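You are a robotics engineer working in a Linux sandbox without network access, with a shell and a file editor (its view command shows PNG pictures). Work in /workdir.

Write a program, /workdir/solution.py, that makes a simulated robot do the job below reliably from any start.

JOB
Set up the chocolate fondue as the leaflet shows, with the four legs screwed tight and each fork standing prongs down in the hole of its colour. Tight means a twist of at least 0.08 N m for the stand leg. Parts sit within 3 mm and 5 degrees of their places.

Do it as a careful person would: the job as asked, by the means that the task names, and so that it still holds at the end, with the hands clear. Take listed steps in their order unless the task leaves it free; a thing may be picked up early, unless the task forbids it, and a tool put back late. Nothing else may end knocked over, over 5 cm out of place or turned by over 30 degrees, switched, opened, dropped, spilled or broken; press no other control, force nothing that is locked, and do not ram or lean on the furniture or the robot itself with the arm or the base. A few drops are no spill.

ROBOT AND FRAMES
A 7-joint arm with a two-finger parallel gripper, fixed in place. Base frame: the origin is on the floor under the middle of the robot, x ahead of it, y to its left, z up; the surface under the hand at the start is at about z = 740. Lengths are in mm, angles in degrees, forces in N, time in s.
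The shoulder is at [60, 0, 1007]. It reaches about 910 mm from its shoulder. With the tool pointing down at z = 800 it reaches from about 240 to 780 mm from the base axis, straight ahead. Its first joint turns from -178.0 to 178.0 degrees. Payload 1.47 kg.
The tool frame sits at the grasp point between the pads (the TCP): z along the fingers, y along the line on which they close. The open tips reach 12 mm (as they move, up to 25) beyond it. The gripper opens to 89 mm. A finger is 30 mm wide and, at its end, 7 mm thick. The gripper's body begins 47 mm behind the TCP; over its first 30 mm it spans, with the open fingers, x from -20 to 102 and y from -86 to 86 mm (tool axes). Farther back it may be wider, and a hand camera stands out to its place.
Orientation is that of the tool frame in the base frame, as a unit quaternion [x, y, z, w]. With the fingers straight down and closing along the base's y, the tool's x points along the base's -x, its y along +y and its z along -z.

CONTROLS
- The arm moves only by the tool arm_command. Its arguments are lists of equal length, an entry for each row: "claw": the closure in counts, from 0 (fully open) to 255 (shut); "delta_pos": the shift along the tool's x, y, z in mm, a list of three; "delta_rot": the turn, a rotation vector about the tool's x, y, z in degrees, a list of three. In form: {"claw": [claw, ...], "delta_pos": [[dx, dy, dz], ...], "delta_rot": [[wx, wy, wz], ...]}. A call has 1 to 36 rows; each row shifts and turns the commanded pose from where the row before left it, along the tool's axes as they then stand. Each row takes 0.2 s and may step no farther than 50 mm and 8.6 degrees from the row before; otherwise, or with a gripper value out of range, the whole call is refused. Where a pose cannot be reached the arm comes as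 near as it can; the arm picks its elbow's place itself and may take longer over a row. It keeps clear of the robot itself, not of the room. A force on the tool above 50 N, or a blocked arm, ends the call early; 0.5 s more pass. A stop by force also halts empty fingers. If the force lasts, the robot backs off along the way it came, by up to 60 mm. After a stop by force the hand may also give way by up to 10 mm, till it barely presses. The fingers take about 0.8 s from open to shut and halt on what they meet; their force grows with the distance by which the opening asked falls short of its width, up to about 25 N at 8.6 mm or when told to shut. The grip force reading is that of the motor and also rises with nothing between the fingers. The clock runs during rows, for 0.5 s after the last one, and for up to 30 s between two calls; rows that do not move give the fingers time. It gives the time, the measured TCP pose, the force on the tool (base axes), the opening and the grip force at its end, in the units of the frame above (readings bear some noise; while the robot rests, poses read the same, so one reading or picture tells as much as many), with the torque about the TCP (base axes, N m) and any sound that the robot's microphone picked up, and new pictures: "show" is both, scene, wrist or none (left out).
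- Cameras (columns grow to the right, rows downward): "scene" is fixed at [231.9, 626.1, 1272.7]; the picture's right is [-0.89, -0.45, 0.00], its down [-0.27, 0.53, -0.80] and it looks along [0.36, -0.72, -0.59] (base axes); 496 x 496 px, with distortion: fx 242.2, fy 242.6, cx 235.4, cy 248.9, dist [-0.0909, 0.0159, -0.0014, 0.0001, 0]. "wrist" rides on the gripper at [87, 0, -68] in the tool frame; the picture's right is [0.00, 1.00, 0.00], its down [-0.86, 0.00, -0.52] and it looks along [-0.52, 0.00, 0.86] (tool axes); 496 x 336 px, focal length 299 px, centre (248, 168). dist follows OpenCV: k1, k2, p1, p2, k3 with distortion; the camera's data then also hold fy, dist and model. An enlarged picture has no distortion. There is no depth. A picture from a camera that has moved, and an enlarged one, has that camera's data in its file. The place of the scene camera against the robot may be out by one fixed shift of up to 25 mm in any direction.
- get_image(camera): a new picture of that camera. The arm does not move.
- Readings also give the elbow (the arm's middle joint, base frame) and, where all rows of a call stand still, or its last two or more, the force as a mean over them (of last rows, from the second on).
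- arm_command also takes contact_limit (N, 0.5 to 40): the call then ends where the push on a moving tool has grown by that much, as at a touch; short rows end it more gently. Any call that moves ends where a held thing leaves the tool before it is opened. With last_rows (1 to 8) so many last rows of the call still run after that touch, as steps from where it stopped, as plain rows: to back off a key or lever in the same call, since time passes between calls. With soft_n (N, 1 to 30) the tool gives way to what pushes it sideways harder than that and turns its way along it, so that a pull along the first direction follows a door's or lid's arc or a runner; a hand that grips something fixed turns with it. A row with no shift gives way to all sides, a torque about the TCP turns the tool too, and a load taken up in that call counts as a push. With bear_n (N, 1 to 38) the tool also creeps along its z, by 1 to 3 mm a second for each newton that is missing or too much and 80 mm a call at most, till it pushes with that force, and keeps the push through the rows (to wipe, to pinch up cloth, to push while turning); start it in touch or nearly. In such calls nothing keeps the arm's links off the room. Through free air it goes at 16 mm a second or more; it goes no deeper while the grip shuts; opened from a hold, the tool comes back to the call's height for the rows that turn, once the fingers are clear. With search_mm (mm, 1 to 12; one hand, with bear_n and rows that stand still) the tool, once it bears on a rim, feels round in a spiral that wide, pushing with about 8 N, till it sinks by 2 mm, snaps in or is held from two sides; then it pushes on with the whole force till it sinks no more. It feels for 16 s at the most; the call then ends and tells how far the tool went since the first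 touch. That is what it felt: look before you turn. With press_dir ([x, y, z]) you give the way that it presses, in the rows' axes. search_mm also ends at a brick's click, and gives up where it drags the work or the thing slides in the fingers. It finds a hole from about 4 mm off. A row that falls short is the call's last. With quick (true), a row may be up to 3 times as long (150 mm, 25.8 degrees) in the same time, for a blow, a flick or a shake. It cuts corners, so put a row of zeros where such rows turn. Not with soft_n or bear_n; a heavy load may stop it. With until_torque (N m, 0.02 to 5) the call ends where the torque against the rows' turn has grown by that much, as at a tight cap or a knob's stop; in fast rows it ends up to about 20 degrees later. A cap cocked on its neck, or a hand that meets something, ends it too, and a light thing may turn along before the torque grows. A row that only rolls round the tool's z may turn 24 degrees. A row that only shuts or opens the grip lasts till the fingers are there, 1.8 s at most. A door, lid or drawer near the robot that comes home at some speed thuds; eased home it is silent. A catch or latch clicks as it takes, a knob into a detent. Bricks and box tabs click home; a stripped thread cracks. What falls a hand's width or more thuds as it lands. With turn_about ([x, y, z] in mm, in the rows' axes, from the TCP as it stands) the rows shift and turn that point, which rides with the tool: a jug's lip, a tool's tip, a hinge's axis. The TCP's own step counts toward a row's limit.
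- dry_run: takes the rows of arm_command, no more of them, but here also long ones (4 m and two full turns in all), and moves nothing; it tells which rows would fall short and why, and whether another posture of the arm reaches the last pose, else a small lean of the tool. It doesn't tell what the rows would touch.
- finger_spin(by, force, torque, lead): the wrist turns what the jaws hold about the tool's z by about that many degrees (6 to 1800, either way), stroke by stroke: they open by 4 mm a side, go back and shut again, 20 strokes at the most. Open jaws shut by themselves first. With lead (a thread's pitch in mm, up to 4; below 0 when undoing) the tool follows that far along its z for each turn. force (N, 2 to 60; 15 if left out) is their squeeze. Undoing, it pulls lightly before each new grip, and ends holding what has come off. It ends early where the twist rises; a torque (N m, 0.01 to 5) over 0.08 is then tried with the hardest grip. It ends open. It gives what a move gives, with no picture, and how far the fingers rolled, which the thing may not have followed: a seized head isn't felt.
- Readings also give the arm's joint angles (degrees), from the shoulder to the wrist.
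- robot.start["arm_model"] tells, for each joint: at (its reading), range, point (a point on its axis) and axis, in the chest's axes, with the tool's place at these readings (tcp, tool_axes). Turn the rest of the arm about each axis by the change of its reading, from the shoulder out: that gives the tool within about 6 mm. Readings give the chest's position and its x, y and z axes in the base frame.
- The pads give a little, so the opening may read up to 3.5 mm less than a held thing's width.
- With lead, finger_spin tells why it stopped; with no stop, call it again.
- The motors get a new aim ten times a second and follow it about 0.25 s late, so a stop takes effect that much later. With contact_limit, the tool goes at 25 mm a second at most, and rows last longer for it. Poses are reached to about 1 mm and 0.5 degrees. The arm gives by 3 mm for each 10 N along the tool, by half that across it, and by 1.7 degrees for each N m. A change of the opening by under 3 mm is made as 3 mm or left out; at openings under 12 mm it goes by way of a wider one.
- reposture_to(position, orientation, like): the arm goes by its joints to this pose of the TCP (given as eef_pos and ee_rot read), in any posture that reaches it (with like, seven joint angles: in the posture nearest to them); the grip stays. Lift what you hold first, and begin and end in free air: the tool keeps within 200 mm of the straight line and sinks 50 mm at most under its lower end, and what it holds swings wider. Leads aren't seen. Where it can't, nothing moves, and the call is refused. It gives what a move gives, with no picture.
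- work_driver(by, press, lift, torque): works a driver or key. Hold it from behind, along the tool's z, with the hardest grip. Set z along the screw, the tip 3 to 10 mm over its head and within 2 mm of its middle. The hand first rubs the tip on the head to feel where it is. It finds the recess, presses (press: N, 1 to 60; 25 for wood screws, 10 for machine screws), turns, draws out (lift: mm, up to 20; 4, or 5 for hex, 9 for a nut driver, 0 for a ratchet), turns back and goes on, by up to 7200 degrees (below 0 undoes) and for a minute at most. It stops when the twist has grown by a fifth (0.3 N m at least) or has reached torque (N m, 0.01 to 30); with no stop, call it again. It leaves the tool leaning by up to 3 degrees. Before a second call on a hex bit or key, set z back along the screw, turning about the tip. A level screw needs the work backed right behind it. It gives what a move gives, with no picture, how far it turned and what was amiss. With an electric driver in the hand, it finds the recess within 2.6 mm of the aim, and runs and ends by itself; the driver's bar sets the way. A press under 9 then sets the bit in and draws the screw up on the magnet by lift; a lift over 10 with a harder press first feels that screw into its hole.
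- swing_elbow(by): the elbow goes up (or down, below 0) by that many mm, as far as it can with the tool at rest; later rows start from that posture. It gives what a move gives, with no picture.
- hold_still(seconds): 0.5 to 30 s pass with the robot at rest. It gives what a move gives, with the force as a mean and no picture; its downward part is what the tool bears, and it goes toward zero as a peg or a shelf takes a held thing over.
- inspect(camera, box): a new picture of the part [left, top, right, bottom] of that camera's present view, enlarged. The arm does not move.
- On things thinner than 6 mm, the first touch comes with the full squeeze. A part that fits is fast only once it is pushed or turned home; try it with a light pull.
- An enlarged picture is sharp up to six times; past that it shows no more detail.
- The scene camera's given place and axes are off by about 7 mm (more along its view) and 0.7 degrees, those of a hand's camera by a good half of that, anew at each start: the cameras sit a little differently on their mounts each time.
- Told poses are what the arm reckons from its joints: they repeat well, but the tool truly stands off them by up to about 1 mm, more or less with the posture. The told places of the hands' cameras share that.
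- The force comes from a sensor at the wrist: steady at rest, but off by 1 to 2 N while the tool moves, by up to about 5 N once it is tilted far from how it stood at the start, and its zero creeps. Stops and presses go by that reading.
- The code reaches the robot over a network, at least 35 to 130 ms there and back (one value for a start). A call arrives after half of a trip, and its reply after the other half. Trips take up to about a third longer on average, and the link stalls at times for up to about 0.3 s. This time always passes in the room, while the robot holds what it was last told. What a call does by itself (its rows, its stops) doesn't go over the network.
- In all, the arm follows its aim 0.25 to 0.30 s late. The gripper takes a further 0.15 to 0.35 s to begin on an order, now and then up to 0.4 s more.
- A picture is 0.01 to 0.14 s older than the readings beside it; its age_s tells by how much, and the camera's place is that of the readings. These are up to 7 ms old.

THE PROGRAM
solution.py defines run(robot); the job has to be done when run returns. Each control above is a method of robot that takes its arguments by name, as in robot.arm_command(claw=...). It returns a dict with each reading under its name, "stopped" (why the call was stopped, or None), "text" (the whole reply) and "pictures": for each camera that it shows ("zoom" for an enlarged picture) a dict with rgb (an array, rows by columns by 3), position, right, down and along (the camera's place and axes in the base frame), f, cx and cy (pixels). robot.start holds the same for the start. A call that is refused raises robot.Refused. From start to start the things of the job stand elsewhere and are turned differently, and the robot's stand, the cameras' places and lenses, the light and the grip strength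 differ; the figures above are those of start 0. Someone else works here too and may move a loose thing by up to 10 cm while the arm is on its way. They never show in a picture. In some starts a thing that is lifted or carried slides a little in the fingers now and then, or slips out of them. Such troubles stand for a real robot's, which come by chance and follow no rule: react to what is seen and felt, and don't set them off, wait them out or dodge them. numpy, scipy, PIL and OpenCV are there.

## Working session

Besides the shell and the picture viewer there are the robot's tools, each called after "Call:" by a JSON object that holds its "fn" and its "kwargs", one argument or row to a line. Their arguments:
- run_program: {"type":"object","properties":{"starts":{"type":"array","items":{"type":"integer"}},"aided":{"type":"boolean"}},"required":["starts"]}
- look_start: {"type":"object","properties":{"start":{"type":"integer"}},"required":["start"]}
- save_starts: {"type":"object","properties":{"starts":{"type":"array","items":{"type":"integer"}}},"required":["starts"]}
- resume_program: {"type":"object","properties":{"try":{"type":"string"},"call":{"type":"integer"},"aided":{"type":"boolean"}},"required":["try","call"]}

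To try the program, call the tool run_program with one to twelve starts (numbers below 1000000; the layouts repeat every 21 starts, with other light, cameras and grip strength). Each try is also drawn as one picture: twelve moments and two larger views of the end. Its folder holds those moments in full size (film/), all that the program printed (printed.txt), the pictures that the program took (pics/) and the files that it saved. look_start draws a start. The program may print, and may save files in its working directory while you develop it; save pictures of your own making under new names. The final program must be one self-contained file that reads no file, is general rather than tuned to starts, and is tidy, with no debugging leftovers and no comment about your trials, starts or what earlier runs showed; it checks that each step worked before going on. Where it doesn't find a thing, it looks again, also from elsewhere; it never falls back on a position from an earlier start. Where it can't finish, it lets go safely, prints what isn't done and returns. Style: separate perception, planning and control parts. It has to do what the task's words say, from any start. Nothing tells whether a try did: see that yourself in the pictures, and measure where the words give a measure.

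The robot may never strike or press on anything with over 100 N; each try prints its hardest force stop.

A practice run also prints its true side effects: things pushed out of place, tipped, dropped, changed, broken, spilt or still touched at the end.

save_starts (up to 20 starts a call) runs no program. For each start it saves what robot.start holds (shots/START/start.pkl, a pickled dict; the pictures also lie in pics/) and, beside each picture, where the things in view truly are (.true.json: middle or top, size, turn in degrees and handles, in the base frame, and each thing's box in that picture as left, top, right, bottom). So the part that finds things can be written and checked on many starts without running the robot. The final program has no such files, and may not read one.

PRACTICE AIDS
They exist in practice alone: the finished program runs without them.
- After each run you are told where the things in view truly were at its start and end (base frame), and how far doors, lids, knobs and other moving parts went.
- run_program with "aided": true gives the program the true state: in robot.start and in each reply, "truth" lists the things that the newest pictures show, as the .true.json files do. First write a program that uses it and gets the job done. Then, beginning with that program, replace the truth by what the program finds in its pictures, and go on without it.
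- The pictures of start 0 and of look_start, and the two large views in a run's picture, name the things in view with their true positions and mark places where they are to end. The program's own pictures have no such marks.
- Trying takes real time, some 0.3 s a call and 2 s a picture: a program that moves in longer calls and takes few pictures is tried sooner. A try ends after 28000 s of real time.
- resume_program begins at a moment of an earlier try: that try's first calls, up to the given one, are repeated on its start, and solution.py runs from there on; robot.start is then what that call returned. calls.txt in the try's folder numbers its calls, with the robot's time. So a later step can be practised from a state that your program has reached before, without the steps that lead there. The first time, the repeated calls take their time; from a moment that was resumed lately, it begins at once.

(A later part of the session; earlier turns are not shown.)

```bash
cd /workdir && cat src/27_strays.py src/38_seats.py src/60_job.py
```

```text
# ======================================================================================
# Perception: parts that have fallen and may lie any way
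# ======================================================================================

FLOORS = TABLE + np.array([0, SEAT_FLOOR, BOARD_TOP])
POT_GRIP = Outline().sides((8, 58), (9.0, 11.5), 16, POT_HANDLE).end(64, 7, True, at=POT_HANDLE)


@dataclass
class Fall:
    """How to scan for a fallen part."""

    cue: Outline            # edges that look the same however it is spun about its axis
    pivot: float            # where on its axis they are
    patches: list
    tilts: tuple

    def poses(self, height, tilt):
        """The ways in which the part may lie at this tilt, with its pivot at this height."""
        yaws = np.arange(0, 360, 360.0 if not tilt else 5.0 if min(self.tilts) else 18.0)
        return shift(z=height) @ turn(Z, yaws) @ turn(Y, tilt) @ shift(z=-self.pivot)


def core(height):
    return Z * height + 7 * np.vstack([np.eye(3), -np.eye(3)])


TILTS = (0, 20, 32, 44, 56, 70, 88)
FALLS = {LEG: Fall(LEG.outline, 40, LEG.patches, (90,)),
         FORK: Fall(HANDLE_CUE, 135, HANDLE_PATCH, (90,)),
         HOLDER: Fall(HOLDER.outline, 14, [(core(8), is_yellowish)], TILTS[:4]),
         TEA_LIGHT: Fall(TEA_LIGHT.outline, 16, [(core(16), is_plain)], TILTS[:5]),
         RING: Fall(RING.outline, 13, RING.patches, TILTS[:5]),
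         POT: Fall(POT_MOUTH, 61, POT.patches[:1], TILTS[:6]),
         LID: Fall(LID.outline, 8, LID.patches, TILTS[:5]),
         DISH: Fall(DISH.outline, 28, DISH.patches[:1], TILTS)}


def has_tint(colour):
    return lambda rgb: is_dyed(rgb) & (np.linalg.norm(tint(rgb) - tint(colour), axis=-1) < 0.6)


def lie_alike(kind, a, b):
    """Whether a part's axis lies about the same at both poses."""
    return np.linalg.norm(apply(a, kind.box * Z) - apply(b, kind.box * Z), axis=1).max() < 8


def in_depth(views, kind, start):
    """The pose that looks like start in the first view, and fits the others as well."""
    fall = FALLS[kind]
    pivot = apply(start, fall.pivot * Z)
    sight = unit(pivot - views[0].eye)
    hinge = unit(np.cross(sight, start[:3, 2] + 0.001 * X))
    if kind.is_rod:
        rise, swing = grid(np.arange(4, 150, 3.0) + TABLE - pivot[2], span(45, 5))
    else:
        rise, swing = grid(span(24, 3), span(120, 6))
    poses = pose(position=np.outer(rise / sight[2], sight) + pivot) @ turn(hinge, swing) @ shift(*-pivot) @ start
    poses = poses[kind.is_rod | (angle_between(poses[:, :3, 2], Z) < max(fall.tilts) + 12)]
    at = best_of(views, fall.cue, poses, 1.5 if kind.is_rod else 2.0)
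    along, yaw = grid(span(24, 2), (0, 180))
    poses = at @ shift(z=fall.pivot + along) @ turn(X, yaw) @ shift(z=-fall.pivot)
    return poses[np.argmax(merit(views, kind, poses, 1.5))] if kind.is_rod else at


def meeting_point(eyes, points, weights):
    """Where the lines of sight from these eyes to these points come nearest to each other."""
    sights = unit(points - eyes)
    across = weights[:, None, None] * (np.eye(3) - sights[:, :, None] * sights[:, None]) + 0.002 * np.eye(3)
    return np.linalg.solve(across.sum(0), (across @ points[..., None]).sum(0))[:, 0]


def handle_match(view, poses):
    """How well a view shows the handle of a pot at these poses."""
    spots, test = POT.patches[-1]
    coloured = test(sample(view.rgb, view.project(apply(poses, spots)))).mean(-1)
    return score([view], POT_GRIP, poses, 1.0, least=1) * coloured


def fit_freely(views, kind, at, paces, tilts=(0, -1, 1, -2, 2)):
    """The likeness and the pose of a part that lies near this pose, shifted and tilted in any way.

    It is placed in each view by itself, since the arm stands a little off its told poses.
    """
    pivot, eyes = FALLS[kind].pivot, np.array([view.eye for view in views])
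    outline = {POT: POT_MOUTH, HOLDER: HOLDER_RIMS}.get(kind, kind.outline_at(at))
    back = shift(z=-pivot)
    lever = np.linalg.norm(outline.edges(back, 1e5 * X)[0], axis=1).max()
    rotation, spots = pose(at[:3, :3]), np.tile(apply(at, pivot * Z), (len(views), 1))
    for pace in paces:
        rolls, pitches = np.degrees(2 * pace / lever) * np.array(grid(tilts, tilts))
        offsets = np.column_stack(grid(span(2, 1), span(2, 1))) * pace
        for _ in range(3):
            turned = rotation @ turn(X, rolls) @ turn(Y, pitches)
            places = [spot + offsets @ view.camera[:3, :2].T for view, spot in zip(views, spots)]
            matches = np.array([score([view], outline, pose(position=place) @ turned[:, None] @ back, 0.4 + 0.8 * pace)
                                for view, place in zip(views, places)])
            best = np.argmax(matches.max(2).sum(0))
            rotation, spots = turned[best], np.array([p[m.argmax()] for p, m in zip(places, matches[:, best])])
            if not best:
                break
        middle = meeting_point(eyes, spots, np.maximum(matches[:, best].max(1), 0) ** 2)
        sights = unit(spots - eyes)
        spots = eyes + sights * dot(middle - eyes, sights)[:, None]
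    poses = shift(*spots.T) @ rotation @ back
    if kind is POT:
        spins = turn(Z, np.arange(0, 360, 1.5))
        poses = poses @ spins[np.argmax(sum(handle_match(view, at @ spins) for view, at in zip(views, poses)))]
    sure = [merit([view], kind, at, 0.5 + paces[-1]) for view, at in zip(views, poses)]
    return float(np.mean(sure / (1 + np.sum((spots - middle) ** 2, 1) / 25))), shift(*middle - spots[0]) @ poses[0]


def fallen_parts(views, kind, scene, heights, colour=None):
    """(likeness, pose) for the ways in which a fallen part that the first view shows may lie, the surest first."""
    fall, starts, kept = FALLS[kind], [], []
    patches = fall.patches if colour is None else [(fall.patches[0][0], has_tint(colour))]
    for height, tilt in itertools.product(TABLE + np.array((25,) if kind.is_rod else heights), fall.tilts):
        hits = scan(views[0], fall.cue, patches, fall.poses(height, tilt), height, 0.1, depth=99)
        starts += hits[:30 if kind.is_rod else 3]
    if kind.is_rod:
        starts = [(merit(views[:1], kind, at, 1.5), at) for at in (first_guess(views[:1], kind, t) for _, t in starts)]
    found = [in_depth(views, kind, start) for _, start in surest(starts)[:10 if kind.is_rod else 40]]
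    for _, at in surest((merit(views, kind, at, 1.5), at) for at in found if scene.could_rest(kind, at, 9)):
        if not any(lie_alike(kind, at, other) for other in kept):
            kept.append(at)
    return surest(fit_freely(views, kind, at, (1.5, 0.7)) for at in kept[:8])


def identified(views, kind, start, scene):
    """The likeness of a part near start in close views from different sides, and that part as it lies."""
    paces = (1, 0.5, 0.25)
    starts = [start] if kind.is_rod and upright(start) else [start, in_depth(views, kind, start)]
    sure, at = surest(fit_freely(views, kind, t, paces) for t in starts)[0]
    pivot = apply(at, FALLS[kind].pivot * Z)
    sunk = 0 if kind.is_rod else np.clip(TABLE - apply(at, kind.surface)[:, 2].min(), 0, 5)
    part = Part(kind, shift(z=sunk) @ at, colour_of(views[0], kind, at), scene.floor_under(pivot),
                askew=not kind.is_rod)
    for floor in FLOORS if upright(at) and kind is not FORK else ():
        if abs(floor + FALLS[kind].pivot - pivot[2]) < 9:
            better, level = fit_freely(views, kind, frame(Z, at[:3, 0], np.r_[pivot[:2], floor]), paces, tilts=(0,))
            if better > 0.92 * sure and abs(level[2, 3] - floor) < 3:
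                sure, part = max(sure, better), Part(kind, shift(z=floor - level[2, 3]) @ level, part.colour, floor,
                                                     askew=floor > TABLE and kind is RING)
    return sure * scene.could_rest(kind, part.at, 7), part


def leads(views, kind, scene, colour, aim=None):
    """Poses at which a missing part may lie, the likeliest first.

    The views look down side by side or else all at the point `aim`, the first from straight above.
    """
    def nearness(at):
        return 1 if aim is None else np.exp(-np.linalg.norm((apply(at, kind.middle) - aim)[:2]) / 500)

    def fitting(finds):
        return surest((sure * nearness(at), at) for sure, at in finds if sure > 0.12
                      and (colour is None or any(has_tint(colour)(colour_of(view, kind, at)) for view in views)))

    scanned = views if aim is None or kind is LEG else views[:1]
    usual = [(sure, part.at) for sure, part in find_parts(scanned, kind, scene, FLOORS[::2], 0.12)]
    yield from (at for sure, at in fitting(usual)[:2] if sure > 0.35)
    others = [on_seat(views, FORK, scene.board @ shift(x, y, FORK_FOOT))[::-1] for x, y in HOLES if kind is FORK]
    for view in views if aim is None else views[:1]:
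        nearest = sorted(views, key=lambda other: np.linalg.norm(other.eye - view.eye))[:3 if aim is None else 4]
        others += fallen_parts(nearest, kind, scene, (15, 45) if aim is None else (15, 45, 80, 120, 155), colour)
    yield from (at for _, at in fitting(usual + others))


# ======================================================================================
# Planning: where the parts go
# ======================================================================================


@dataclass
class Seat:
    """The place of one part, in the board's frame."""

    name: str
    kind: Kind
    at: np.ndarray
    depth: float            # how far above the seat the part may first touch something
    drop: float = 0.0       # how far above the seat it is let go
    spins: tuple = tuple(ANY_SPIN)
    on: Kind = None         # a part on which it is to be centred
    hole: int = None
    play: float = 2.5       # how much higher than that it may bear
    yaws: tuple = (0, 0)    # how it is turned at each try

    @property
    def rise(self):
        """How far above the place of letting go the part is brought."""
        return self.depth - self.drop + 14

    def place(self, scene):
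        at = scene.board @ self.at
        bases = [part for part in scene.parts if part.kind is self.on and part.placed]
        return shift(*(bases[0].at - at)[:2, 3]) @ at if bases else at

    def targets(self, scene):
        return spun(shift(z=self.drop) @ self.place(scene), self.spins)


def side(y):
    return "left" if y > 0 else "right"


def corner(x, y):
    return ("back " if x > 0 else "front ") + side(y)


HOLE_NAMES = [f"{rank} {side(y)}" for rank, (_, y) in zip(itertools.cycle(("inner", "middle", "outer")), HOLES)]
RING_HEIGHT = BOARD_TOP + LEG_SHOULDER
POT_HEIGHT = RING_HEIGHT - 1
SEATS = (
    [Seat(f"{corner(x, y)} leg", LEG, shift(x, y, BOARD_TOP), STUD_TOP - BOARD_TOP, THREAD_LENGTH, play=1.8)
     for x, y in STUDS]
    + [Seat("tea light holder", HOLDER, shift(z=SEAT_FLOOR), 6.0),
       Seat("tea light", TEA_LIGHT, shift(z=22.7), 9.0, on=HOLDER),
       Seat("ring", RING, shift(z=RING_HEIGHT), 9.5, spins=(0, 90, 180, 270), yaws=(0, 1.5, -1.5, 3, -3)),
       Seat("pot", POT, shift(z=POT_HEIGHT), 15.0, spins=(180,)),
       Seat("lid", LID, shift(z=POT_HEIGHT + 54.5), 22.0, on=POT, play=3.2)]
    + [Seat(f"{corner(x, y)} dish", DISH, shift(x, y, SEAT_FLOOR), 6.0) for x, y in DISH_SEATS]
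    + [Seat(f"{HOLE_NAMES[i]} fork", FORK, shift(*HOLES[i], FORK_FOOT), 60.0, hole=i) for i in (0, 3, 4, 5, 1, 2)])
TABLE_RISE = 15.0
# Guesses at how a fork that misses its hole has swung between the pads, and how far the hand is off to the side
FORK_TAPS = [(0, 0), (1.3, 0), (-1.3, 0), (0.65, 2.5), (-0.65, -2.5), (0.65, -2.5), (-0.65, 2.5), (2.6, 0), (-2.6, 0)]


def sits(kind, at, place):
    """Whether a part at this pose is in its place. A fork may lean in its hole."""
    lean, height = angle_between(at[:3, 2], Z), abs(at[2, 3] - place[2, 3])
    if kind is FORK:
        return distance(at @ shift(z=BLOCK_TOP - FORK_FOOT), place) < 6 and height < 12 and lean < 8
    turned = kind is POT and abs(wrap(heading(at[:3, 0]) - heading(place[:3, 0]))) > 3.5
    return distance(at, place) < 4 and height < 2.6 and lean < 3 and not turned


def at_rest(kind, at):
    """The pose in which a part comes to rest when it is let go on the table at this one."""
    if upright(at):
        return shift(*at[:2, 3]) @ turn(Z, heading(at[:3, 0])) @ STANDING
    return shift(*at[:2, 3]) @ turn(Z, heading(at[:3, 2])) @ kind.rests[kind is FORK].pose


def standing_places(scene, part):
    return [at for place in resting_places(scene, part, STANDING)[:3] for at in spun(place, ANY_SPIN[::2])]


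def lying_places(scene, part):
    rest = part.kind.rests[part.kind is FORK].pose
    return [at for place in resting_places(scene, part, rest, (180, 130, 230))[:6] for at in spun(place, (0, 15, -15))]


def easy_places(scene, part):
    """Poses on the table from which the part is easy to take."""
    stands, lies = part.kind is not FORK, part.kind.is_rod
    return (standing_places(scene, part) if stands else []) + (lying_places(scene, part) if lies else [])


def plan_aside(scene, part):
    """A transfer that puts the part down within easy reach; None if there is none."""
    planner, grasps, places = Planner(scene, part), grasps_for(part), easy_places(scene, part)
    return (planner.transfer(grasps, places, TABLE_RISE, limit=240)
            or planner.transfer(grasps + odd_grasps(part), places, TABLE_RISE))


def plan_move(scene, part, seat):
    """The next transfer that brings the part nearer to its seat, if there is one, and whether it ends there.

    A leg that lies is first stood up, to be taken along its axis. A part that lies askew, or can be
    taken only awkwardly or not so that it goes into its seat, is first put down within easy reach.
    """
    if part.askew:
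        return plan_aside(scene, part), False
    planner, grasps = Planner(scene, part), grasps_for(part)
    ends = part.kind is not LEG or upright(part.at)
    if ends:
        usable = [grasp for grasp in grasps if part.kind is not LEG or grasp.cost == 0]
        onward = (usable, seat.targets(scene), seat.rise)
    else:
        onward = (grasps, standing_places(scene, part), TABLE_RISE)
    plan = planner.transfer(*onward, limit=130 + 100 * part.moves)
    aside = None if plan else plan_aside(scene, part)
    return (aside, False) if aside else (plan or planner.transfer(*onward), ends)


def nearest_blocker(scene, part):
    """The loose part that is most likely to be in the way of this one; None if all are well clear of it."""
    others = [other for other in scene.parts if not (other is part or other.placed or other.kind is FORK)]
    gaps = [cKDTree(other.points).query(part.points[::5])[0].min() - 0.5 * other.kind.box[1, 2] + 40 * other.moves
            for other in others]
    return others[np.argmin(gaps)] if others and min(gaps) < 90 else None


# ======================================================================================
# The job
# ======================================================================================


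class Job:
    """Fills the seats in the leaflet's order, and recovers from what goes wrong."""

    ATTEMPTS = 8
    NEEDS = {TEA_LIGHT: [HOLDER], RING: [LEG, TEA_LIGHT], POT: [RING], LID: [POT]}

    def __init__(self, robot):
        self.arm = Arm(robot)
        self.pilot = Pilot(self.arm)
        self.eyes = Eyes(robot, self.arm, self.pilot)
        self.hands = Hands(self.arm, self.pilot, self.eyes)
        self.left = {seat.name: "not begun" for seat in SEATS}

    @property
    def scene(self):
        return self.eyes.scene

    def run(self):
        self.eyes.start()
        for kind, seats in itertools.groupby(SEATS, key=lambda seat: seat.kind):
            needed = [other.name for other in SEATS if other.kind in self.NEEDS.get(kind, [])]
            for seat in 2 * list(seats):
                if seat.name in self.left and not any(name in self.left for name in needed):
                    self.fill(seat)

    def fill(self, seat):
        for _ in range(self.ATTEMPTS):
            try:
                self.install(self.choose(seat), seat)
                del self.left[seat.name]
                return
            except NotFound as trouble:
                self.left[seat.name] = str(trouble)
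                return
            except Trouble as trouble:
                self.left[seat.name] = str(trouble)
                self.recover(trouble)

    def choose(self, seat):
        """The loose part that is to go into this seat."""
        scene = self.scene
        for searched in (False, True):
            if searched:
                self.eyes.search(seat.kind, colour=None if seat.hole is None else scene.hole_colours[seat.hole])
            parts = scene.loose(seat.kind)
            if seat.kind is FORK:
                parts = [fork for fork in [fork_for(seat.hole, parts, scene.hole_colours)] if fork]
            if parts:
                return min(parts, key=lambda part: (part.floor == TABLE and not part.askew, not upright(part.at),
                                                    np.linalg.norm(part.middle - SHOULDER)))
        for pot in scene.loose(POT):
            if seat.kind is LEG and not pot.moves:
                self.put_aside(pot)
                return self.choose(seat)
        raise NotFound(f"no {seat.kind.name} was found")

    def install(self, part, seat):
        """Moves the part, by way of the table if need be, into its seat."""
        self.eyes.review(part)
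        if part.kind is not LEG and sits(part.kind, part.at, seat.place(self.scene)):
            part.placed = True
            return None
        for _ in range(8):
            if part.kind is RING and not (part.keyed or part.askew):
                self.eyes.find_sockets(part)
            plan, ends = plan_move(self.scene, part, seat)
            if plan is None:
                self.put_aside(nearest_blocker(self.scene, part))
            elif self.hands.approach(part, plan):
                self.hands.take(part, plan.grasp)
                if ends:
                    return self.seat(part, seat, plan.target)
                self.put_down(part, plan.target)
        raise Trouble(f"the {part.kind.name} can't be taken so that it goes in")

    def put_aside(self, part):
        """Moves a part that is in the way of another."""
        plan = part and plan_aside(self.scene, part)
        if not plan:
            raise Trouble("there is no room to take it")
        if self.hands.approach(part, plan):
            self.hands.take(part, plan.grasp)
            self.put_down(part, plan.target)

    def put_down(self, part, target=None):
        self.hands.put_down(target)
        part.moves += part.kind is not LEG or not upright(part.at)
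        if not self.eyes.confirm(part):
            raise Missing(part)

    def seat(self, part, seat, target):
        """Puts the held part into its seat, lets go and checks that it sits there."""
        place = self.hands.insert(seat, target)
        if part.kind is LEG:
            self.hands.screw_down(place)
        part.at, part.placed = place, True
        self.hands.let_go()
        if not self.eyes.check_seat(part, place) and part.kind is not LEG:
            part.placed, part.askew = False, not part.kind.is_rod
            raise Trouble(f"the {seat.name} does not sit right")

    def recover(self, trouble):
        """Frees the hand, makes sure of the board and looks for a part that went missing."""
        hands = self.hands
        lost = trouble.part if isinstance(trouble, Missing) else hands.part
        if hands.holds():
            with suppress(Trouble):
                self.put_down(lost)
                lost = None
        if lost is not None:
            lost.at = hands.held_at if hands.part else lost.at
            self.scene.parts.remove(lost)
        with suppress(Trouble):
            self.clear_hand()
            self.eyes.check_board()
        if lost is not None:
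            with suppress(Trouble):
                self.eyes.find_again(lost)

    def clear_hand(self):
        """Sets down what is still held, and goes up into free air."""
        if self.hands.holds():
            self.hands.set_down()
        if self.hands.part:
            self.hands.open()
        self.pilot.rise(self.eyes.obstacles())


def run(robot):
    job = Job(robot)
    try:
        job.run()
    except (Trouble, robot.Refused) as trouble:
        print(f"Gave up: {trouble}")
    with suppress(Trouble, robot.Refused):
        job.clear_hand()
    for name, reason in job.left.items():
        print(f"Not done: the {name} ({reason})")
```

```bash
cd /workdir && cat src/50_hands.py src/10_dims.py; cat build.py
```

```text
# ======================================================================================
# Control: taking parts and putting them down
# ======================================================================================


class Hands:
    """Takes a part, carries it and puts it down."""

    TOUCH = 4.0         # the force, in N, that counts as a touch
    TIGHT = 0.16        # the twist, in N m, to which a leg is screwed
    LEAST_TURN = 900.0  # a leg that gets tight before it has turned so far is not on its thread

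    def __init__(self, arm, pilot, eyes):
        self.arm, self.pilot, self.eyes = arm, pilot, eyes
        self.part, self.grasp, self.origin = None, None, None

    @property
    def scene(self):
        return self.eyes.scene

    @property
    def held_at(self):
        return self.arm.tool @ inverse(self.grasp.hold)

    def note_hold(self, at):
        self.part.at, self.grasp = at, replace(self.grasp, hold=inverse(at) @ self.arm.tool)

    def approach(self, part, plan):
        """Goes to where the plan's grasp begins and measures the part; whether the plan still fits."""
        planned, tool = part.at, plan.grasp.entry(part.at)
        self.scene.failed_grasps.append(tool)
        self.arm.grip(plan.grasp.opening)
        self.pilot.go(backed(tool, APPROACH), self.scene.obstacles(), plan.posture)
        self.scene.failed_grasps.pop()
        if not self.eyes.locate(part, 6):
            raise Missing(part)
        return np.linalg.norm(apply(part.at, part.kind.box) - apply(planned, part.kind.box), axis=1).max() < 5

    def take(self, part, grasp):
        """Closes the fingers on a part that has been approached, and measures how they hold it."""
        arm, tool = self.arm, grasp.entry(part.at)
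        self.scene.failed_grasps.append(tool)
        arm.align(backed(tool, 40))
        if arm.feel(tool, 3, self.TOUCH + 1):
            if not is_near(arm.tool, tool, 3.5, 2):
                raise Trouble(f"the fingers met something on their way to the {part.kind.name}")
            tool = shift(z=max(arm.tool[2, 3] - tool[2, 3], 0) + 0.8) @ tool
        arm.align(tool)
        arm.grip(0)
        self.part, self.grasp, self.origin = part, grasp, part.at
        view = self.eyes.close_up(part.kind, self.held_at, 12)
        self.check_grip()
        self.scene.failed_grasps.pop()
        gripped = shift(z=part.at[2, 3] - self.held_at[2, 3]) @ self.held_at if grasp.skew[1, 2] else part.at
        self.note_hold(as_gripped(view, part.kind, gripped))

    def holds(self):
        return self.part is not None and -4.5 < self.arm.opening - self.grasp.width < 3

    def check_grip(self):
        if not self.holds():
            raise Trouble(f"the {self.part.kind.name} is not in the grip")

    def gauge(self):
        """Looks whether the held part has slid in the fingers."""
        self.arm.rest()
        self.check_grip()
        self.note_hold(self.eyes.held(self.part.kind, self.held_at, self.grasp.width))

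    def bring(self, targets, rise, planned=None):
        """Carries the held part to `rise` above the planned target or else the best other, and returns that one."""
        arm, planner = self.arm, Planner(self.scene, self.part)

        def choices():
            if planned is not None:
                yield planned
            options = sorted(planner.placings(self.grasp, arm.tool, targets, rise), key=lambda option: option[0])
            yield from (target for _, target in options[:20])

        for lifted in (False, True):
            if lifted:
                self.pilot.rise(planner.points, load_boxes(self.part.kind, self.grasp.hold))
            for target in choices():
                carried = planner.carry(self.grasp, arm.tool, arm.joints, target, rise)
                if carried:
                    low = planner.carry_low(self.grasp, arm.tool, arm.joints, target, rise, carried[1] + 20)
                    arm.follow(low or carried[0])
                    self.check_grip()
                    return target
        raise Trouble(f"the {self.part.kind.name} can't be put down as it is held")

    def lower(self, target, free):
        """Lowers the held part, which is free down to this far above the target, till it bears; returns its height."""
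        arm, tool = self.arm, target @ self.grasp.hold
        arm.align(shift(z=max(arm.tool[2, 3] - tool[2, 3], free)) @ tool)
        if not arm.feel(shift(z=free) @ tool, 2.0, self.TOUCH):
            arm.align(shift(z=free) @ tool)
            arm.feel(shift(z=-9) @ tool, 1.0 if free < 30 else 2.0, self.TOUCH)
        self.check_grip()
        return self.held_at[2, 3] - target[2, 3]

    def open(self):
        self.arm.grip(self.grasp.width + RELEASE)
        self.part = self.grasp = None

    def let_go(self):
        self.open()
        self.arm.line(backed(self.arm.tool, APPROACH))

    def put_down(self, planned=None):
        """Puts the held part on the table: as planned, or else within easy reach or where it was."""
        part = self.part
        if planned is None:
            self.gauge()
        target = self.bring(easy_places(self.scene, part) + [self.origin], TABLE_RISE, planned)
        self.gauge()
        self.lower(target, 5)
        if distance(target, self.origin) < 1 and angle_between(target[:3, 2], self.origin[:3, 2]) < 1:
            part.at = self.origin
        else:
            part.at, part.floor, part.askew = at_rest(part.kind, self.held_at), TABLE, False
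        self.let_go()

    def set_down(self):
        """Lowers the held part straight down till it bears on something."""
        self.arm.feel(shift(z=TABLE - self.arm.tool[2, 3]) @ self.arm.tool, 3, self.TOUCH)

    def insert(self, seat, planned):
        """Lowers the held part into its seat, and returns the pose that it is to have there."""
        target = self.bring(seat.targets(self.scene), seat.rise, planned)
        place = self.stick_in(seat, target) if seat.kind is FORK else self.fit_in(seat, target)
        if place is None:
            raise Trouble(f"the {seat.name} does not go in")
        return place

    def fit_in(self, seat, target):
        scene, arm = self.scene, self.arm
        turned = inverse(seat.place(scene)) @ target
        for yaw in seat.yaws:
            self.gauge()
            if not self.eyes.follow_board(self.part):
                raise Trouble("the board is not where it was")
            target = seat.place(scene) @ turned
            height = self.lower(target @ turn(Z, yaw), seat.rise - 10)
            if seat.kind is LID:
                height = self.tap_in(target, height, seat.play)
            elif height > seat.play - 0.5:
                arm.settle_in(5, 4)
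                self.check_grip()
                height = self.held_at[2, 3] - target[2, 3]
            if -7 < height < seat.play:
                return shift(z=-seat.drop) @ target
            arm.line(shift(z=seat.rise - height) @ arm.tool)
        return None

    def tap_in(self, target, height, play):
        """Taps round with the held lid, which bears at this height, till it is in the pot's mouth; returns its height.

        Each tap is made where the mouth is likeliest: off the earlier ones, and the way that its slope pushed.
        """
        arm, spots = self.arm, np.column_stack(grid(span(4.5, 0.3), span(4.5, 0.3), [0]))
        odds, spot = np.exp(-dot(spots, spots) / 8), np.zeros(3)
        for _ in range(10):
            if height < play:
                break
            arm.rest()
            bearing = arm.force
            arm.line(shift(z=3) @ arm.tool)
            arm.rest()
            untried = np.linalg.norm(spots - spot, axis=1) > 1.4
            odds *= np.exp(unit(spots - spot) @ np.clip(bearing - arm.force, -1.5, 1.5)) * np.where(untried, 1, 0.05)
            spot = spots[np.argmax(odds)]
            height = self.lower(shift(*spot) @ target, 11)
        return height

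    def stick_in(self, seat, target):
        """Taps round with the prongs of the held fork, which can't be seen, till they go into the hole."""
        arm = self.arm
        self.gauge()
        measured, idle, free = self.grasp.hold, arm.force, seat.depth + 6
        for swing, aside in FORK_TAPS:
            self.grasp = replace(self.grasp, hold=measured @ shift(y=aside, z=15) @ turn(Y, swing) @ shift(z=-15))
            tool = target @ self.grasp.hold
            arm.align(shift(z=free) @ tool)
            met = arm.feel(shift(z=seat.depth - 15) @ tool, 1, self.TOUCH)
            self.check_grip()
            if met:
                free = max(self.held_at[2, 3] - target[2, 3] + 4, seat.depth + 2)
                arm.line(shift(z=free) @ tool)
            elif self.centre_in_hole(unit(arm.tool[:3, 1] * [1, 1, 0]), idle):
                arm.feel(shift(z=6 - seat.depth) @ arm.tool, 2, self.TOUCH)
                return target
            else:
                break
        self.grasp = replace(self.grasp, hold=measured)
        arm.line(shift(z=target[2, 3] + seat.rise - self.held_at[2, 3]) @ arm.tool)
        return None

    def centre_in_hole(self, way, idle):
        """Feels for a wall on either side of the prongs, and goes between the two; False if one is missing."""
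        arm, start, walls = self.arm, self.arm.tool, []
        for sign in (1, -1):
            for length in sign * np.arange(1.2, 10, 1.2):
                arm.align(shift(*length * way) @ start)
                arm.rest()
                if sign * (idle - arm.force) @ way > 1.2:
                    walls.append(length)
                    break
        arm.align(shift(*np.mean(walls) * way) @ start if len(walls) == 2 else start)
        return len(walls) == 2

    def screw_down(self, place):
        """Screws the held leg, which stands on its stud, down till it is tight. A leg that binds is taken off again."""
        arm, rolled = self.arm, 0
        for angle in (360, 1800, 1800, 1800):
            if rolled:
                arm.align(shift(*(place - arm.tool)[:2, 3]) @ frame(-Z, arm.tool[:3, 0], arm.tool[:3, 3]))
            rolled += arm.spin(angle, self.TIGHT)
            if arm.stopped and "nothing" in arm.stopped:
                raise Trouble("the leg left the fingers")
            if arm.stopped and rolled > self.LEAST_TURN:
                return
            if arm.stopped:
                break
        arm.spin(-1800, 2 * self.TIGHT)
        arm.grip(0)
        self.note_hold(shift(*(arm.tool - place)[:2, 3], THREAD_LENGTH) @ place)
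        raise Trouble("the leg does not screw down")

# ======================================================================================
# Dimensions of the hand and of the parts
# ======================================================================================

TABLE = 740.0
FULL_OPENING = 88.9
RELEASE = 9.0           # how much wider than a part the fingers open to let it go
CAMERA_IN_TOOL = frame([-0.517, 0, 0.856], Y, [86.5, 0, -67.4])

BOARD_HALF = (90.0, 172.0)
BOARD_TOP, SEAT_FLOOR = 22.0, 16.0
BLOCK_TOP = 84.0
BLOCK_X, BLOCK_Y = (60.5, 86.5), (67.0, 169.0)
STUDS = [(40.0, 40.0), (40.0, -40.0), (-40.0, 40.0), (-40.0, -40.0)]
STUD_TOP = 30.0
DISH_SEATS = [(17.7, 126.7), (17.7, -126.7), (-52.5, 126.7), (-52.5, -126.7)]
HOLES = [(73.5, side * y) for side in (1, -1) for y in (84.2, 118.3, 152.4)]

MAT_END = -450.0

LEG_SHOULDER = 70.0
THREAD_PITCH, THREAD_LENGTH = 1.0, 4.0
HANDLE_WIDTH = 12.0     # of a fork
FORK_REST_HEIGHT = 24.0
FORK_FOOT = 24.0        # the height of the bottom of the fork holes


def tip_depth(opening):
    """How far the finger tips reach beyond the TCP: they swing forward as they close."""
    return np.sqrt(55.0 ** 2 - (35.5 - (FULL_OPENING - opening) / 2) ** 2) - 30.0


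def finger_boxes(opening):
    """The fingers as boxes (low corner, high corner) in the tool frame."""
    y, tip = opening / 2, tip_depth(opening)
    swing = 0.13 * opening
    one = np.array([[[-15, y, tip - 40], [15, y + 7, tip]],
                    [[-8, y, tip - 42], [8, y + 14, tip - 8]],
                    [[-14, y - 1, tip - 53], [14, y + 17, tip - 40]],
                    [[-14, y * 0.6, tip - 72], [14, y + 27, tip - 50]],
                    [[-8, y * 0.6, tip - 76 - swing], [8, y + 53 - swing, tip - 55]]])
    other = one.copy()
    other[:, :, 1] = -one[:, ::-1, 1]
    return np.concatenate([one, other])


BODY_BOXES = np.array([[[-22, -52, -80], [25, 52, -47]],
                       [[-30, -52, -120], [31, 52, -80]],
                       [[-38, -48, -185], [38, 48, -120]],
                       [[-57, -18, -122], [-30, 18, -81]],
                       [[30, -8, -128], [80, 8, -88]],
                       [[72, -22, -102], [103, 22, -64]]], float)


def corners(boxes):
    pick = np.array(list(itertools.product((0, 1), repeat=3)))
    return boxes[:, pick, np.arange(3)]

import glob,sys
s=''.join(open(f).read() for f in sorted(glob.glob('/workdir/src/*.py'))).rstrip('\n')+'\n'
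open('/workdir/sol.py','w').write(s)
if len(sys.argv)>1:
    for a in sys.argv[1:]:
        if a!='final': s+='\n\n'+open(f'/workdir/{a}.py').read()
    open('/workdir/solution.py','w').write(s)
```

```bash
cd /workdir && cat src/25_board.py; cat t72.py t73.py t70.py
```

```text
# ======================================================================================
# Perception: the board, the camera's calibration and the furniture
# ======================================================================================


def board_outline():
    outline = Outline()
    hx, hy = BOARD_HALF
    for side in (1, -1):
        outline.line([-hx + 8, side * hy, BOARD_TOP - 1], [BLOCK_X[0] - 10, side * hy, BOARD_TOP - 1], 14)
    outline.line([-hx, -hy + 8, BOARD_TOP - 1], [-hx, hy - 8, BOARD_TOP - 1], 30)
    outline.line([hx, -50, BOARD_TOP - 1], [hx, 50, BOARD_TOP - 1], 10)
    outline.rim(BOARD_TOP - 0.5, 25.0, 24)
    for x, y in DISH_SEATS:
        outline.rim(BOARD_TOP - 0.5, 28.8, 20, shift(x, y))
    for x, y in HOLES:
        outline.rim(BLOCK_TOP, 11.0, 16, shift(x, y))
    return outline


def board_signs():
    """The board's sharpest edges: the rings round the holes, the stud tips and the seats."""
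    outline = Outline().rim(BOARD_TOP - 0.3, 25.2, 48)
    for x, y in HOLES:
        outline.rim(BLOCK_TOP, 10.95, 28, shift(x, y)).rim(BLOCK_TOP, 6.0, 14, shift(x, y))
    for x, y in STUDS:
        outline.rim(STUD_TOP, 2.05, 8, shift(x, y))
    for x, y in DISH_SEATS:
        outline.rim(BOARD_TOP - 0.3, 28.6, 48, shift(x, y))
    return outline


BOARD_OUTLINE, BOARD_SIGNS = board_outline(), board_signs()
LANDMARKS = np.array([[x, y, height]
                      for places, height in ((HOLES, BLOCK_TOP), (STUDS, STUD_TOP), (DISH_SEATS, BOARD_TOP))
                      for x, y in places])


def find_board(view):
    """The board's rough pose if this view shows it, else None."""
    found = scan(view, BOARD_OUTLINE, [], turn(Z, np.arange(0, 360, 3.0)) @ STANDING, TABLE + BOARD_TOP, 0.15, 2.5)[:4]
    found = [t @ turn(Z, half) for _, t in found for half in (0, 180)]
    found = [best_of([view], BOARD_OUTLINE, around(t, span(8, 2), span(8, 2), span(3, 1)), 2) for t in found]
    merits = [score([view], BOARD_OUTLINE, t, 2, least=0.8) for t in found]
    return found[np.argmax(merits)] if found and max(merits) > 0.3 else None


def calibrate(views, outline, mount, board, limit):
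    """Better values for the correction of the camera's told pose and for the board's pose.

    The outline is found in each view by itself, within limit of where it should be. Then both
    are chosen so that the views agree. A shift of a whole view counts less than a misfit within
    it, since the arm stands a little off its told pose.
    """
    def alone(view):
        middle = outline.rows[outline.in_picture(board, view)[3], :3].mean(0)
        at = board
        for reach, blur in ((limit, limit / 5), (limit / 4, limit / 10)):
            poses = around(at, span(reach, blur), span(reach, blur), span(limit / 6, 1), middle)
            at = best_of([view], outline, (shift(z=span(limit, limit / 2))[:, None] @ poses).reshape(-1, 4, 4), blur)
        return fit([view], outline, at, [2, 2, 4, 0.5, 0.5, 0.5], reaches=limit / np.array([4, 6, 8]))

    def mismatch(scaled):
        parameters, misses = scaled * spread, [scaled]
        for view, marks, uv in finds:
            at = view.camera @ inverse(view.told @ mount @ nudge(parameters[:6])) @ board @ nudge(parameters[6:])
            miss = (view.project(apply(at, marks)) - uv) * view.depth(board[:3, 3]) / view.f
            misses += [(miss - miss.mean(0)).ravel() / 0.25, miss.mean(0) / 0.4]
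        return np.concatenate(misses)

    spread, finds = np.array([4, 4, 8, 0.5, 0.5, 0.5, 10, 10, 0.4, 0, 0, 2]), []
    board = shift(z=TABLE - board[2, 3]) @ board
    for view in views:
        view.mount(mount)
        if outline.in_picture(board, view)[3].sum() > 60:
            at = alone(view)
            marks = LANDMARKS[view.sees(view.project(apply(at, LANDMARKS)))]
            finds.append((view, marks, view.project(apply(at, marks))))
    solved = least_squares(mismatch, np.zeros(12), loss="soft_l1", f_scale=1.5).x * spread
    return mount @ nudge(solved[:6]), board @ nudge(solved[6:])


def track_board(view, board):
    """The board's pose as a view from near by shows it; None if it is not there any more."""
    seen = BOARD_SIGNS.in_picture(board, view)[3].sum()
    if seen < 50:
        return board
    near = best_of([view], BOARD_SIGNS, around(board, span(5, 1), span(5, 1), span(1.5 * (seen > 300), 0.5)), 1.0)
    if score([view], BOARD_SIGNS, near, 1.0, least=0) < score([view], BOARD_SIGNS, board, 1.0, least=0) + 0.08:
        near = board
    near = fit([view], BOARD_SIGNS, near, [0.3, 0.3, 0, 0, 0, 0.03], reaches=(1.5, 1.0))
    return near if score([view], BOARD_SIGNS, near, 1.0, least=0) > 0.2 else None


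def hole_colours(views, board):
    """The colour of the ring round each fork hole."""
    ring = 8.5 * direction(np.arange(0, 360, 20.0))
    return [np.median(np.vstack([v.colours(apply(board, ring + [x, y, BLOCK_TOP])) for v in views]), axis=0)
            for x, y in HOLES]


def tint(rgb):
    """A colour's hue as a unit vector, which shrinks to nothing for white: the same in any light."""
    red, green, blue = np.moveaxis(np.sqrt(rgb / np.maximum(rgb.max(-1, keepdims=True), 1)), -1, 0)
    chroma = np.stack([red - (green + blue) / 2, 0.866 * (green - blue)], -1)
    return chroma / np.maximum(np.linalg.norm(chroma, axis=-1, keepdims=True), 0.15)


def fork_for(hole, forks, colours):
    """Which of the forks belongs in this hole, given the colours of all holes; None if none does."""
    unlike = np.array([[np.linalg.norm(tint(fork.colour) - tint(colour)) for colour in colours] for fork in forks])
    pairs = zip(*linear_sum_assignment(unlike.reshape(-1, len(colours)) ** 2))
    return next((forks[i] for i, j in pairs if j == hole and unlike[i, j] < 0.8), None)


@dataclass
class Fixture:
    """Something that stands beside the board and has to be kept clear of."""

    outline: Outline
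    near: tuple             # where to look for it, in the board's frame
    boxes: list             # (pose, low corner, high corner) in its own frame


LEAN = turn(Y, 30)
LEAFLET = Fixture(
    Outline().line([0, -205, 4], [0, 205, 4], 30).line([5, 212, 13], [60, 212, 108], 10)
    .line([5, -212, 13], [60, -212, 108], 10),
    (120, 260), [(shift(), [0, -215, 0], [300, 215, 5]), (LEAN, [-2, -215, 0], [2, 215, 305])])
CARD_STAND = Fixture(
    Outline().line([0, -205, 3], [0, 205, 3], 30).line([5, 210, 3], [60, 210, 3], 8)
    .line([5, -210, 3], [60, -210, 3], 8),
    (230, -170), [(shift(), [0, -215, 0], [200, 900, 5]), (shift(), [12, -215, 0], [22, 215, 270])])
TUBE_RACK = Fixture(
    Outline().line([5, 0, 30], [125, 0, 30], 14).line([0, 5, 30], [0, 120, 30], 10)
    .line([130, 5, 30], [130, 120, 30], 10),
    (-140, 480), [(shift(), [-5, -5, 0], [135, 300, 36]), (shift(), [10, 15, 0], [130, 300, 165])])
TABLE_EDGE = Fixture(
    Outline().line([0, -350, 0], [0, 350, 0], 40),
    (-320, 0), [(shift(), [-500, -900, -40], [0, 900, -30])])
FIXTURES = [LEAFLET, CARD_STAND, TUBE_RACK, TABLE_EDGE]

BOARD_BOXES = [(shift(), [-BOARD_HALF[0], -BOARD_HALF[1], 0], [*BOARD_HALF, BOARD_TOP]),
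               (shift(), [BLOCK_X[0], BLOCK_Y[0], BOARD_TOP], [BLOCK_X[1], BLOCK_Y[1], BLOCK_TOP]),
               (shift(), [BLOCK_X[0], -BLOCK_Y[1], BOARD_TOP], [BLOCK_X[1], -BLOCK_Y[0], BLOCK_TOP]),
               *((shift(x, y), [-2.5, -2.5, BOARD_TOP], [2.5, 2.5, STUD_TOP]) for x, y in STUDS)]
RACK_BOXES = [(shift(), [38, -28, 0], [160, 28, 9]), (shift(), [38, -28, 0], [48, 28, 27]),
              (shift(), [150, -28, 0], [160, 28, 27])]


def find_fixture(views, fixture, board):
    at = board @ shift(*fixture.near)
    for along, across, yaws, blur in ((span(50, 3), span(48, 8), span(4, 2), 4),
                                      (span(4, 1), span(30, 2), span(2, 1), 2)):
        dx, dy, yaw = grid(along, across, yaws)
        at = best_of(views, fixture.outline, at @ shift(dx, dy) @ turn(Z, yaw), blur)
    return at


# ======================================================================================
# Perception: the scene as it is known
# ======================================================================================


def box_points(at, low, high, pitch=None):
    """Points on the top and the sides of a box; large boxes get fewer."""
    size = np.subtract(high, low)
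    pitch = pitch or (4 if size.max() < 200 else 8 if size.max() < 800 else 200)
    x, y, z = grid(*(np.linspace(a, b, int((b - a) / pitch) + 2) for a, b in zip(low, high)))
    outside = np.isin(x, (low[0], high[0])) | np.isin(y, (low[1], high[1])) | (z == high[2])
    return apply(at, np.column_stack([x, y, z])[outside])


@dataclass(eq=False)
class Part:
    kind: Kind
    at: np.ndarray
    colour: np.ndarray = None
    floor: float = TABLE    # the height of what it rests on while it is loose
    askew: bool = False     # whether it lies so that it has to be set on the table before it can go in
    placed: bool = False
    moves: int = 0          # how often it was put down on the table to be taken anew
    keyed: bool = False     # whether it is known how a ring's sockets are turned

    @property
    def middle(self):
        return apply(self.at, self.kind.middle)

    @property
    def points(self):
        return apply(self.at, self.kind.surface)

    @property
    def in_rack(self):
        return self.kind is FORK and abs(self.middle[2] - TABLE - FORK_REST_HEIGHT) < 3 and abs(self.at[2, 2]) < 0.05


def overlap(a, b):
    """Whether two parts would be in each other's way; the large ones overhang their feet, and rods may cross."""
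    if np.linalg.norm(a.middle - b.middle) > 200 or {a.kind, b.kind} == {LEG, FORK}:
        return False
    cores = [apply(p.at, np.outer(np.linspace(0.1, 0.9, 25) * p.kind.box[1, 2], Z))[:, :2] for p in (a, b)]
    radii = [min(p.kind.box[1, 1], 8 if p.kind is LEG else 99) for p in (a, b)]
    return np.linalg.norm(cores[0][:, None] - cores[1], axis=-1).min() < sum(radii) - (14 if max(radii) > 40 else 3)


def footprint(at, boxes):
    """What a fixed thing covers of the table: that is its first box."""
    return inverse(at), np.array(boxes[0][1:])[:, :2]


class Scene:
    """The board, the fixtures and the parts."""

    BOARD_POINTS = np.vstack([box_points(*box) for box in BOARD_BOXES])

    def __init__(self, board):
        self.board, self.hole_colours = board, None
        self.parts, self.failed_grasps = [], []
        self.footprints, self.solid = [], np.zeros((0, 3))
        self.racks, self.rack_points = [], np.zeros((0, 3))

    def add_fixture(self, at, boxes):
        self.solid = np.vstack([self.solid] + [box_points(at @ t, low, high) for t, low, high in boxes])
        self.footprints.append(footprint(at, boxes))

    def note_rack(self):
        """Takes the forks' rack to stand under those of them that lie at its height."""
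        places = [shift(*part.at[:2, 3], TABLE) @ turn(Z, heading(part.at[:3, 2]))
                  for part in self.parts if part.in_rack]
        if places:
            self.racks = [footprint(at, RACK_BOXES) for at in places]
            self.rack_points = np.vstack([box_points(at, low, high) for at in places for _, low, high in RACK_BOXES])

    def move_board(self, board):
        for part in self.parts:
            if part.placed:
                part.at = board @ inverse(self.board) @ part.at
        self.board = board

    def is_open(self, points, margin, racks=True):
        """Whether these points lie over the bare table, this far from its edge and all fixed things."""
        result = True
        for back, (low, high) in [footprint(self.board, BOARD_BOXES)] + self.footprints + (self.racks if racks else []):
            local = apply(back, points)[..., :2]
            result &= ~np.all((local > low - margin) & (local < high + margin), axis=-1)
        return result

    def has_room_for(self, part, shares=(0.2, 0.7)):
        """Whether a loose part can lie so, judging by the points at these shares of its length."""
        spots = apply(part.at, np.outer(shares, part.kind.box[1, 2] * Z))
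        if part.floor > TABLE:
            supported = np.all(np.abs(apply(inverse(self.board), spots)[:, :2]) < BOARD_HALF)
        else:
            supported = self.is_open(spots, 6, not part.in_rack).all()
        return (supported and np.linalg.norm((part.middle - SHOULDER)[:2]) < 930
                and not any(overlap(part, other) for other in self.parts))

    def floor_under(self, point):
        """The height of the highest thing below and round this point."""
        offsets = self.obstacles() - point
        below = offsets[(np.linalg.norm(offsets[:, :2], axis=1) < 14) & (offsets[:, 2] < -3), 2]
        return max(point[2] + below.max(initial=-np.inf), TABLE)

    def could_rest(self, kind, at, play):
        """Whether a part at this pose would be borne by something, and not sunk into the table or the board."""
        points = apply(at, kind.surface[::3])
        over_board = np.all(np.abs(apply(inverse(self.board), points)[:, :2]) < np.subtract(BOARD_HALF, play), axis=1)
        above = (points[:, 2] - TABLE - (BOARD_TOP - 6) * over_board).min()
        if above <= -play:
            return False
        if above < play + 6 * over_board.any() or Part(kind, at).in_rack:
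            return True
        return cKDTree(points).query(self.obstacles(), distance_upper_bound=play + 3)[0].min() < np.inf

    def obstacles(self, without=None):
        return np.vstack([self.solid, self.rack_points, apply(self.board, self.BOARD_POINTS)]
                         + [p.points for p in self.parts if p is not without])

    def lacks(self, kind):
        return kind.count - sum(p.kind is kind for p in self.parts)

    def loose(self, kind):
        return [p for p in self.parts if p.kind is kind and not p.placed]


def find_parts(views, kind, scene, floors=(TABLE,), least=0.15):
    """(likeness, part) for further parts that the views show resting at these heights, the surest first."""
    found = []
    for view, rest, floor in itertools.product(views, kind.rests, floors):
        if floor > TABLE and rest.pose is IN_RACK:
            continue
        poses = turn(Z, np.asarray(rest.yaws, float)) @ shift(z=floor - TABLE) @ rest.pose
        cue, patches = rest.cue or kind.outline_at(poses), rest.patches or kind.patches
        starts = [at for _, at in scan(view, cue, patches, poses, floor + rest.height, 0.12)
                  if scene.has_room_for(Part(kind, at, floor=floor), [0.7])]
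        for start in starts[:3 + 2 * kind.count]:
            at = first_guess([view], kind, start)
            if merit([view], kind, at, 1.5) > 0.5 * least:
                at = settle([view], kind, at, 1.5 if upright(at) else 3)
                sureness = vouched(views, kind, at) if kind is FORK else likeness([view], kind, at)
                usual = rest is kind.rests[0] and floor == TABLE
                found.append((sureness * (1 if usual else 0.75), Part(kind, at, colour_of(view, kind, at), floor)))
    kept = []
    for sureness, part in surest(found):
        if sureness > least and scene.has_room_for(part) and not any(overlap(part, other) for _, other in kept):
            kept.append((sureness, part))
    return kept
from t23 import *
import json
from PIL import Image
run='runs/029_start174'
def pv(name,mount=None,opening=FULL_OPENING):
    j=json.load(open(f'{run}/pics/{name}.json')); j['rgb']=np.array(Image.open(f'{run}/pics/{name}.png').convert('RGB'))
    cam=pose(Rotation.from_matrix(np.column_stack([j[k] for k in ('right','down','along')])).as_matrix(),j['position'])
    return View(j,mount,cam@inverse(CAMERA_IN_TOOL),opening)
if __name__=='__main__':
    board=find_board(pv('008_wrist')); 
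    wide=[pv(n+'_wrist') for n in ('012','016','022')]; enl=[pv(n+'_zoom') for n in ('017','018','023','024')]
    views=[pv(n+'_wrist') for n in ('028','031','035','038','042','046','049','053')]
    if board is None: board=find_board(wide[0])
    mount,board=calibrate(wide+views[1:3],BOARD_OUTLINE,np.eye(4),board,12)
    for v in views: v.mount(mount)
    S=Scene(board)
    for f in FIXTURES: at=find_fixture(views,f,board); S.add_fixture(at,f.boxes); print((inverse(board)@at)[:2,3])
    mount,S.board=calibrate(wide+views+enl,BOARD_SIGNS,mount,S.board,6)
    for v in views: v.mount(mount)
    for kind in KINDS:
        for v,p in itertools.product(views,S.parts): v.cover(p.points)
        for s,p in find_parts(views,kind,S)[:kind.count+4]:
            ok=S.lacks(kind) and S.has_room_for(p) and (s>kind.sure or kind is LEG and s>.3)
            print(kind.name,'%.2f'%s,p.middle,ok)
            if ok: S.parts.append(p); S.note_rack()
    pickle.dump(dict(mount=mount,scene={**S.__dict__,'parts':[{**p.__dict__,'kind':p.kind.name} for p in S.parts]}),open('s174.state','wb'))
from t72 import *
d=pickle.load(open('s174.state','rb')); m=d['mount']
for name in ('064_zoom','068_zoom','072_zoom','076_zoom'):
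    if not os.path.exists(f'{run}/pics/{name}.json'): continue
    v=pv(name,m)
    for xy in ((-27.5,582.5),(269.6,302.6)):
        at=shift(*xy)@STANDING
        if showing([v],DISH.outline,at):
            a,match=measured(v,DISH,at,6); print(name,xy,a[:2,3],match,likeness([v],DISH,a), score([v],DISH.on_end,a,.8),[t(v.colours(apply(a,p))).mean() for p,t in DISH.patches], [np.median(v.colours(apply(a,p)),axis=0) for p,t in DISH.patches])
from t65 import *
import hashlib
def H(*a): print(hashlib.md5(np.round(np.concatenate([np.ravel(np.asarray(x,float)) for x in a]),4).tobytes()).hexdigest()[:10], end=' ')
run='runs/028_start163'
st=sorted(glob.glob(run+'/s*.state'),key=lambda f:int(f.split('/s')[-1][:-6]))
for i in (0,4,7,10,14):
    S=load_scene(st[i]); seat=SEATS[i]; part=S.loose(seat.kind)[0]
    plan,ends=plan_move(S,part,seat); H(plan.target,plan.grasp.hold,plan.cost)
    P=Planner(S,part); r=P.carry_low(plan.grasp,plan.grasp.entry(part.at),plan.posture,plan.target,seat.rise if ends else 15,1e9)
    H(r if r else 0)
print()
n=0
for c in cases('runs/02[34]_*'):
    if not c['wide'] or not c['state']: continue
    n+=1
    if n%9: continue
    S=load_scene(c['state']); V=[kv(f) for f in c['wide']]; aim=np.r_[c['from'][:2],TABLE+30]
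    L=list(leads(V,c['kind'],S,None,aim))[:2]; print(c['kind'].name,end=' '); H(L if L else 0)
    if L: s,p=identified(V,c['kind'],L[0],S); H(s,p.at)
    print()
    if n>50: break
fs=sorted(glob.glob(run+'/*hfork.pkl'))[:4]
for a,b in zip(fs[::2],fs[1::2]):
    at=pickle.load(open(a,'rb'))['items'][0][1]; H(fork_in_hand(kv(a),kv(b),at))
print()
```

```bash
cd /workdir && cp -r src src_v1 && cat ed.py t23.py && python3 - <<'E'
from ed import *
import inspect
print(inspect.signature(sub))
E
grep -n "add_fixture\|footprints" src/*.py *.py | grep -v "^sol\|^final_v1\|^solution" | head -20
```

```text
def sub(f,a,b):
    f=f if '/' in f else 'src/'+f
    s=open(f).read(); assert s.count(a)==1,(f,s.count(a),a); open(f,'w').write(s.replace(a,b))
def between(f,a,z,b):
    f=f if '/' in f else 'src/'+f
    s=open(f).read(); i=s.index(a); j=s.index(z,i+1) if z else len(s); open(f,'w').write(s[:i]+b+s[j:])
from off import *
import sys
def load_scene(f):
    d=pickle.load(open(f,'rb')); S=Scene.__new__(Scene); S.__dict__.update(d['scene']); parts=[]
    for q in S.parts:
        p=Part.__new__(Part); p.__dict__.update(q); p.kind=KN[q['kind']]; parts.append(p)
    S.__dict__.setdefault('rack_points',np.zeros((0,3))); S.parts=parts; S.failed_grasps=[]; return S
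if __name__=='__main__':
  for f in sys.argv[1:]:
    S=load_scene(f)
    for p in S.parts:
        if p.kind in (FORK,LEG): print(p.kind.name,p.middle,'%.0f'%heading(p.at[:3,2]),p.colour,p.placed)
(f, a, b)
src/25_board.py:222:        self.footprints, self.solid = [], np.zeros((0, 3))
src/25_board.py:225:    def add_fixture(self, at, boxes):
src/25_board.py:227:        self.footprints.append(footprint(at, boxes))
src/25_board.py:246:        for back, (low, high) in [footprint(self.board, BOARD_BOXES)] + self.footprints + (self.racks if racks else []):
src/45_eyes.py:76:            scene.add_fixture(find_fixture(views, fixture, board), fixture.boxes)
p4.py:2:between('25_board.py', '        self.parts, self.footprints, self.racks', '    def move_board', '''        self.parts, self.failed_grasps = [], []
p4.py:3:        self.footprints, self.solid = [], np.zeros((0, 3))
p4.py:6:    def add_fixture(self, at, boxes):
p4.py:8:        self.footprints.append(footprint(at, boxes))
p4.py:31:sub('45_eyes.py', "scene.add_boxes(", "scene.add_fixture(")
t72.py:17:    for f in FIXTURES: at=find_fixture(views,f,board); S.add_fixture(at,f.boxes); print((inverse(board)@at)[:2,3])
```

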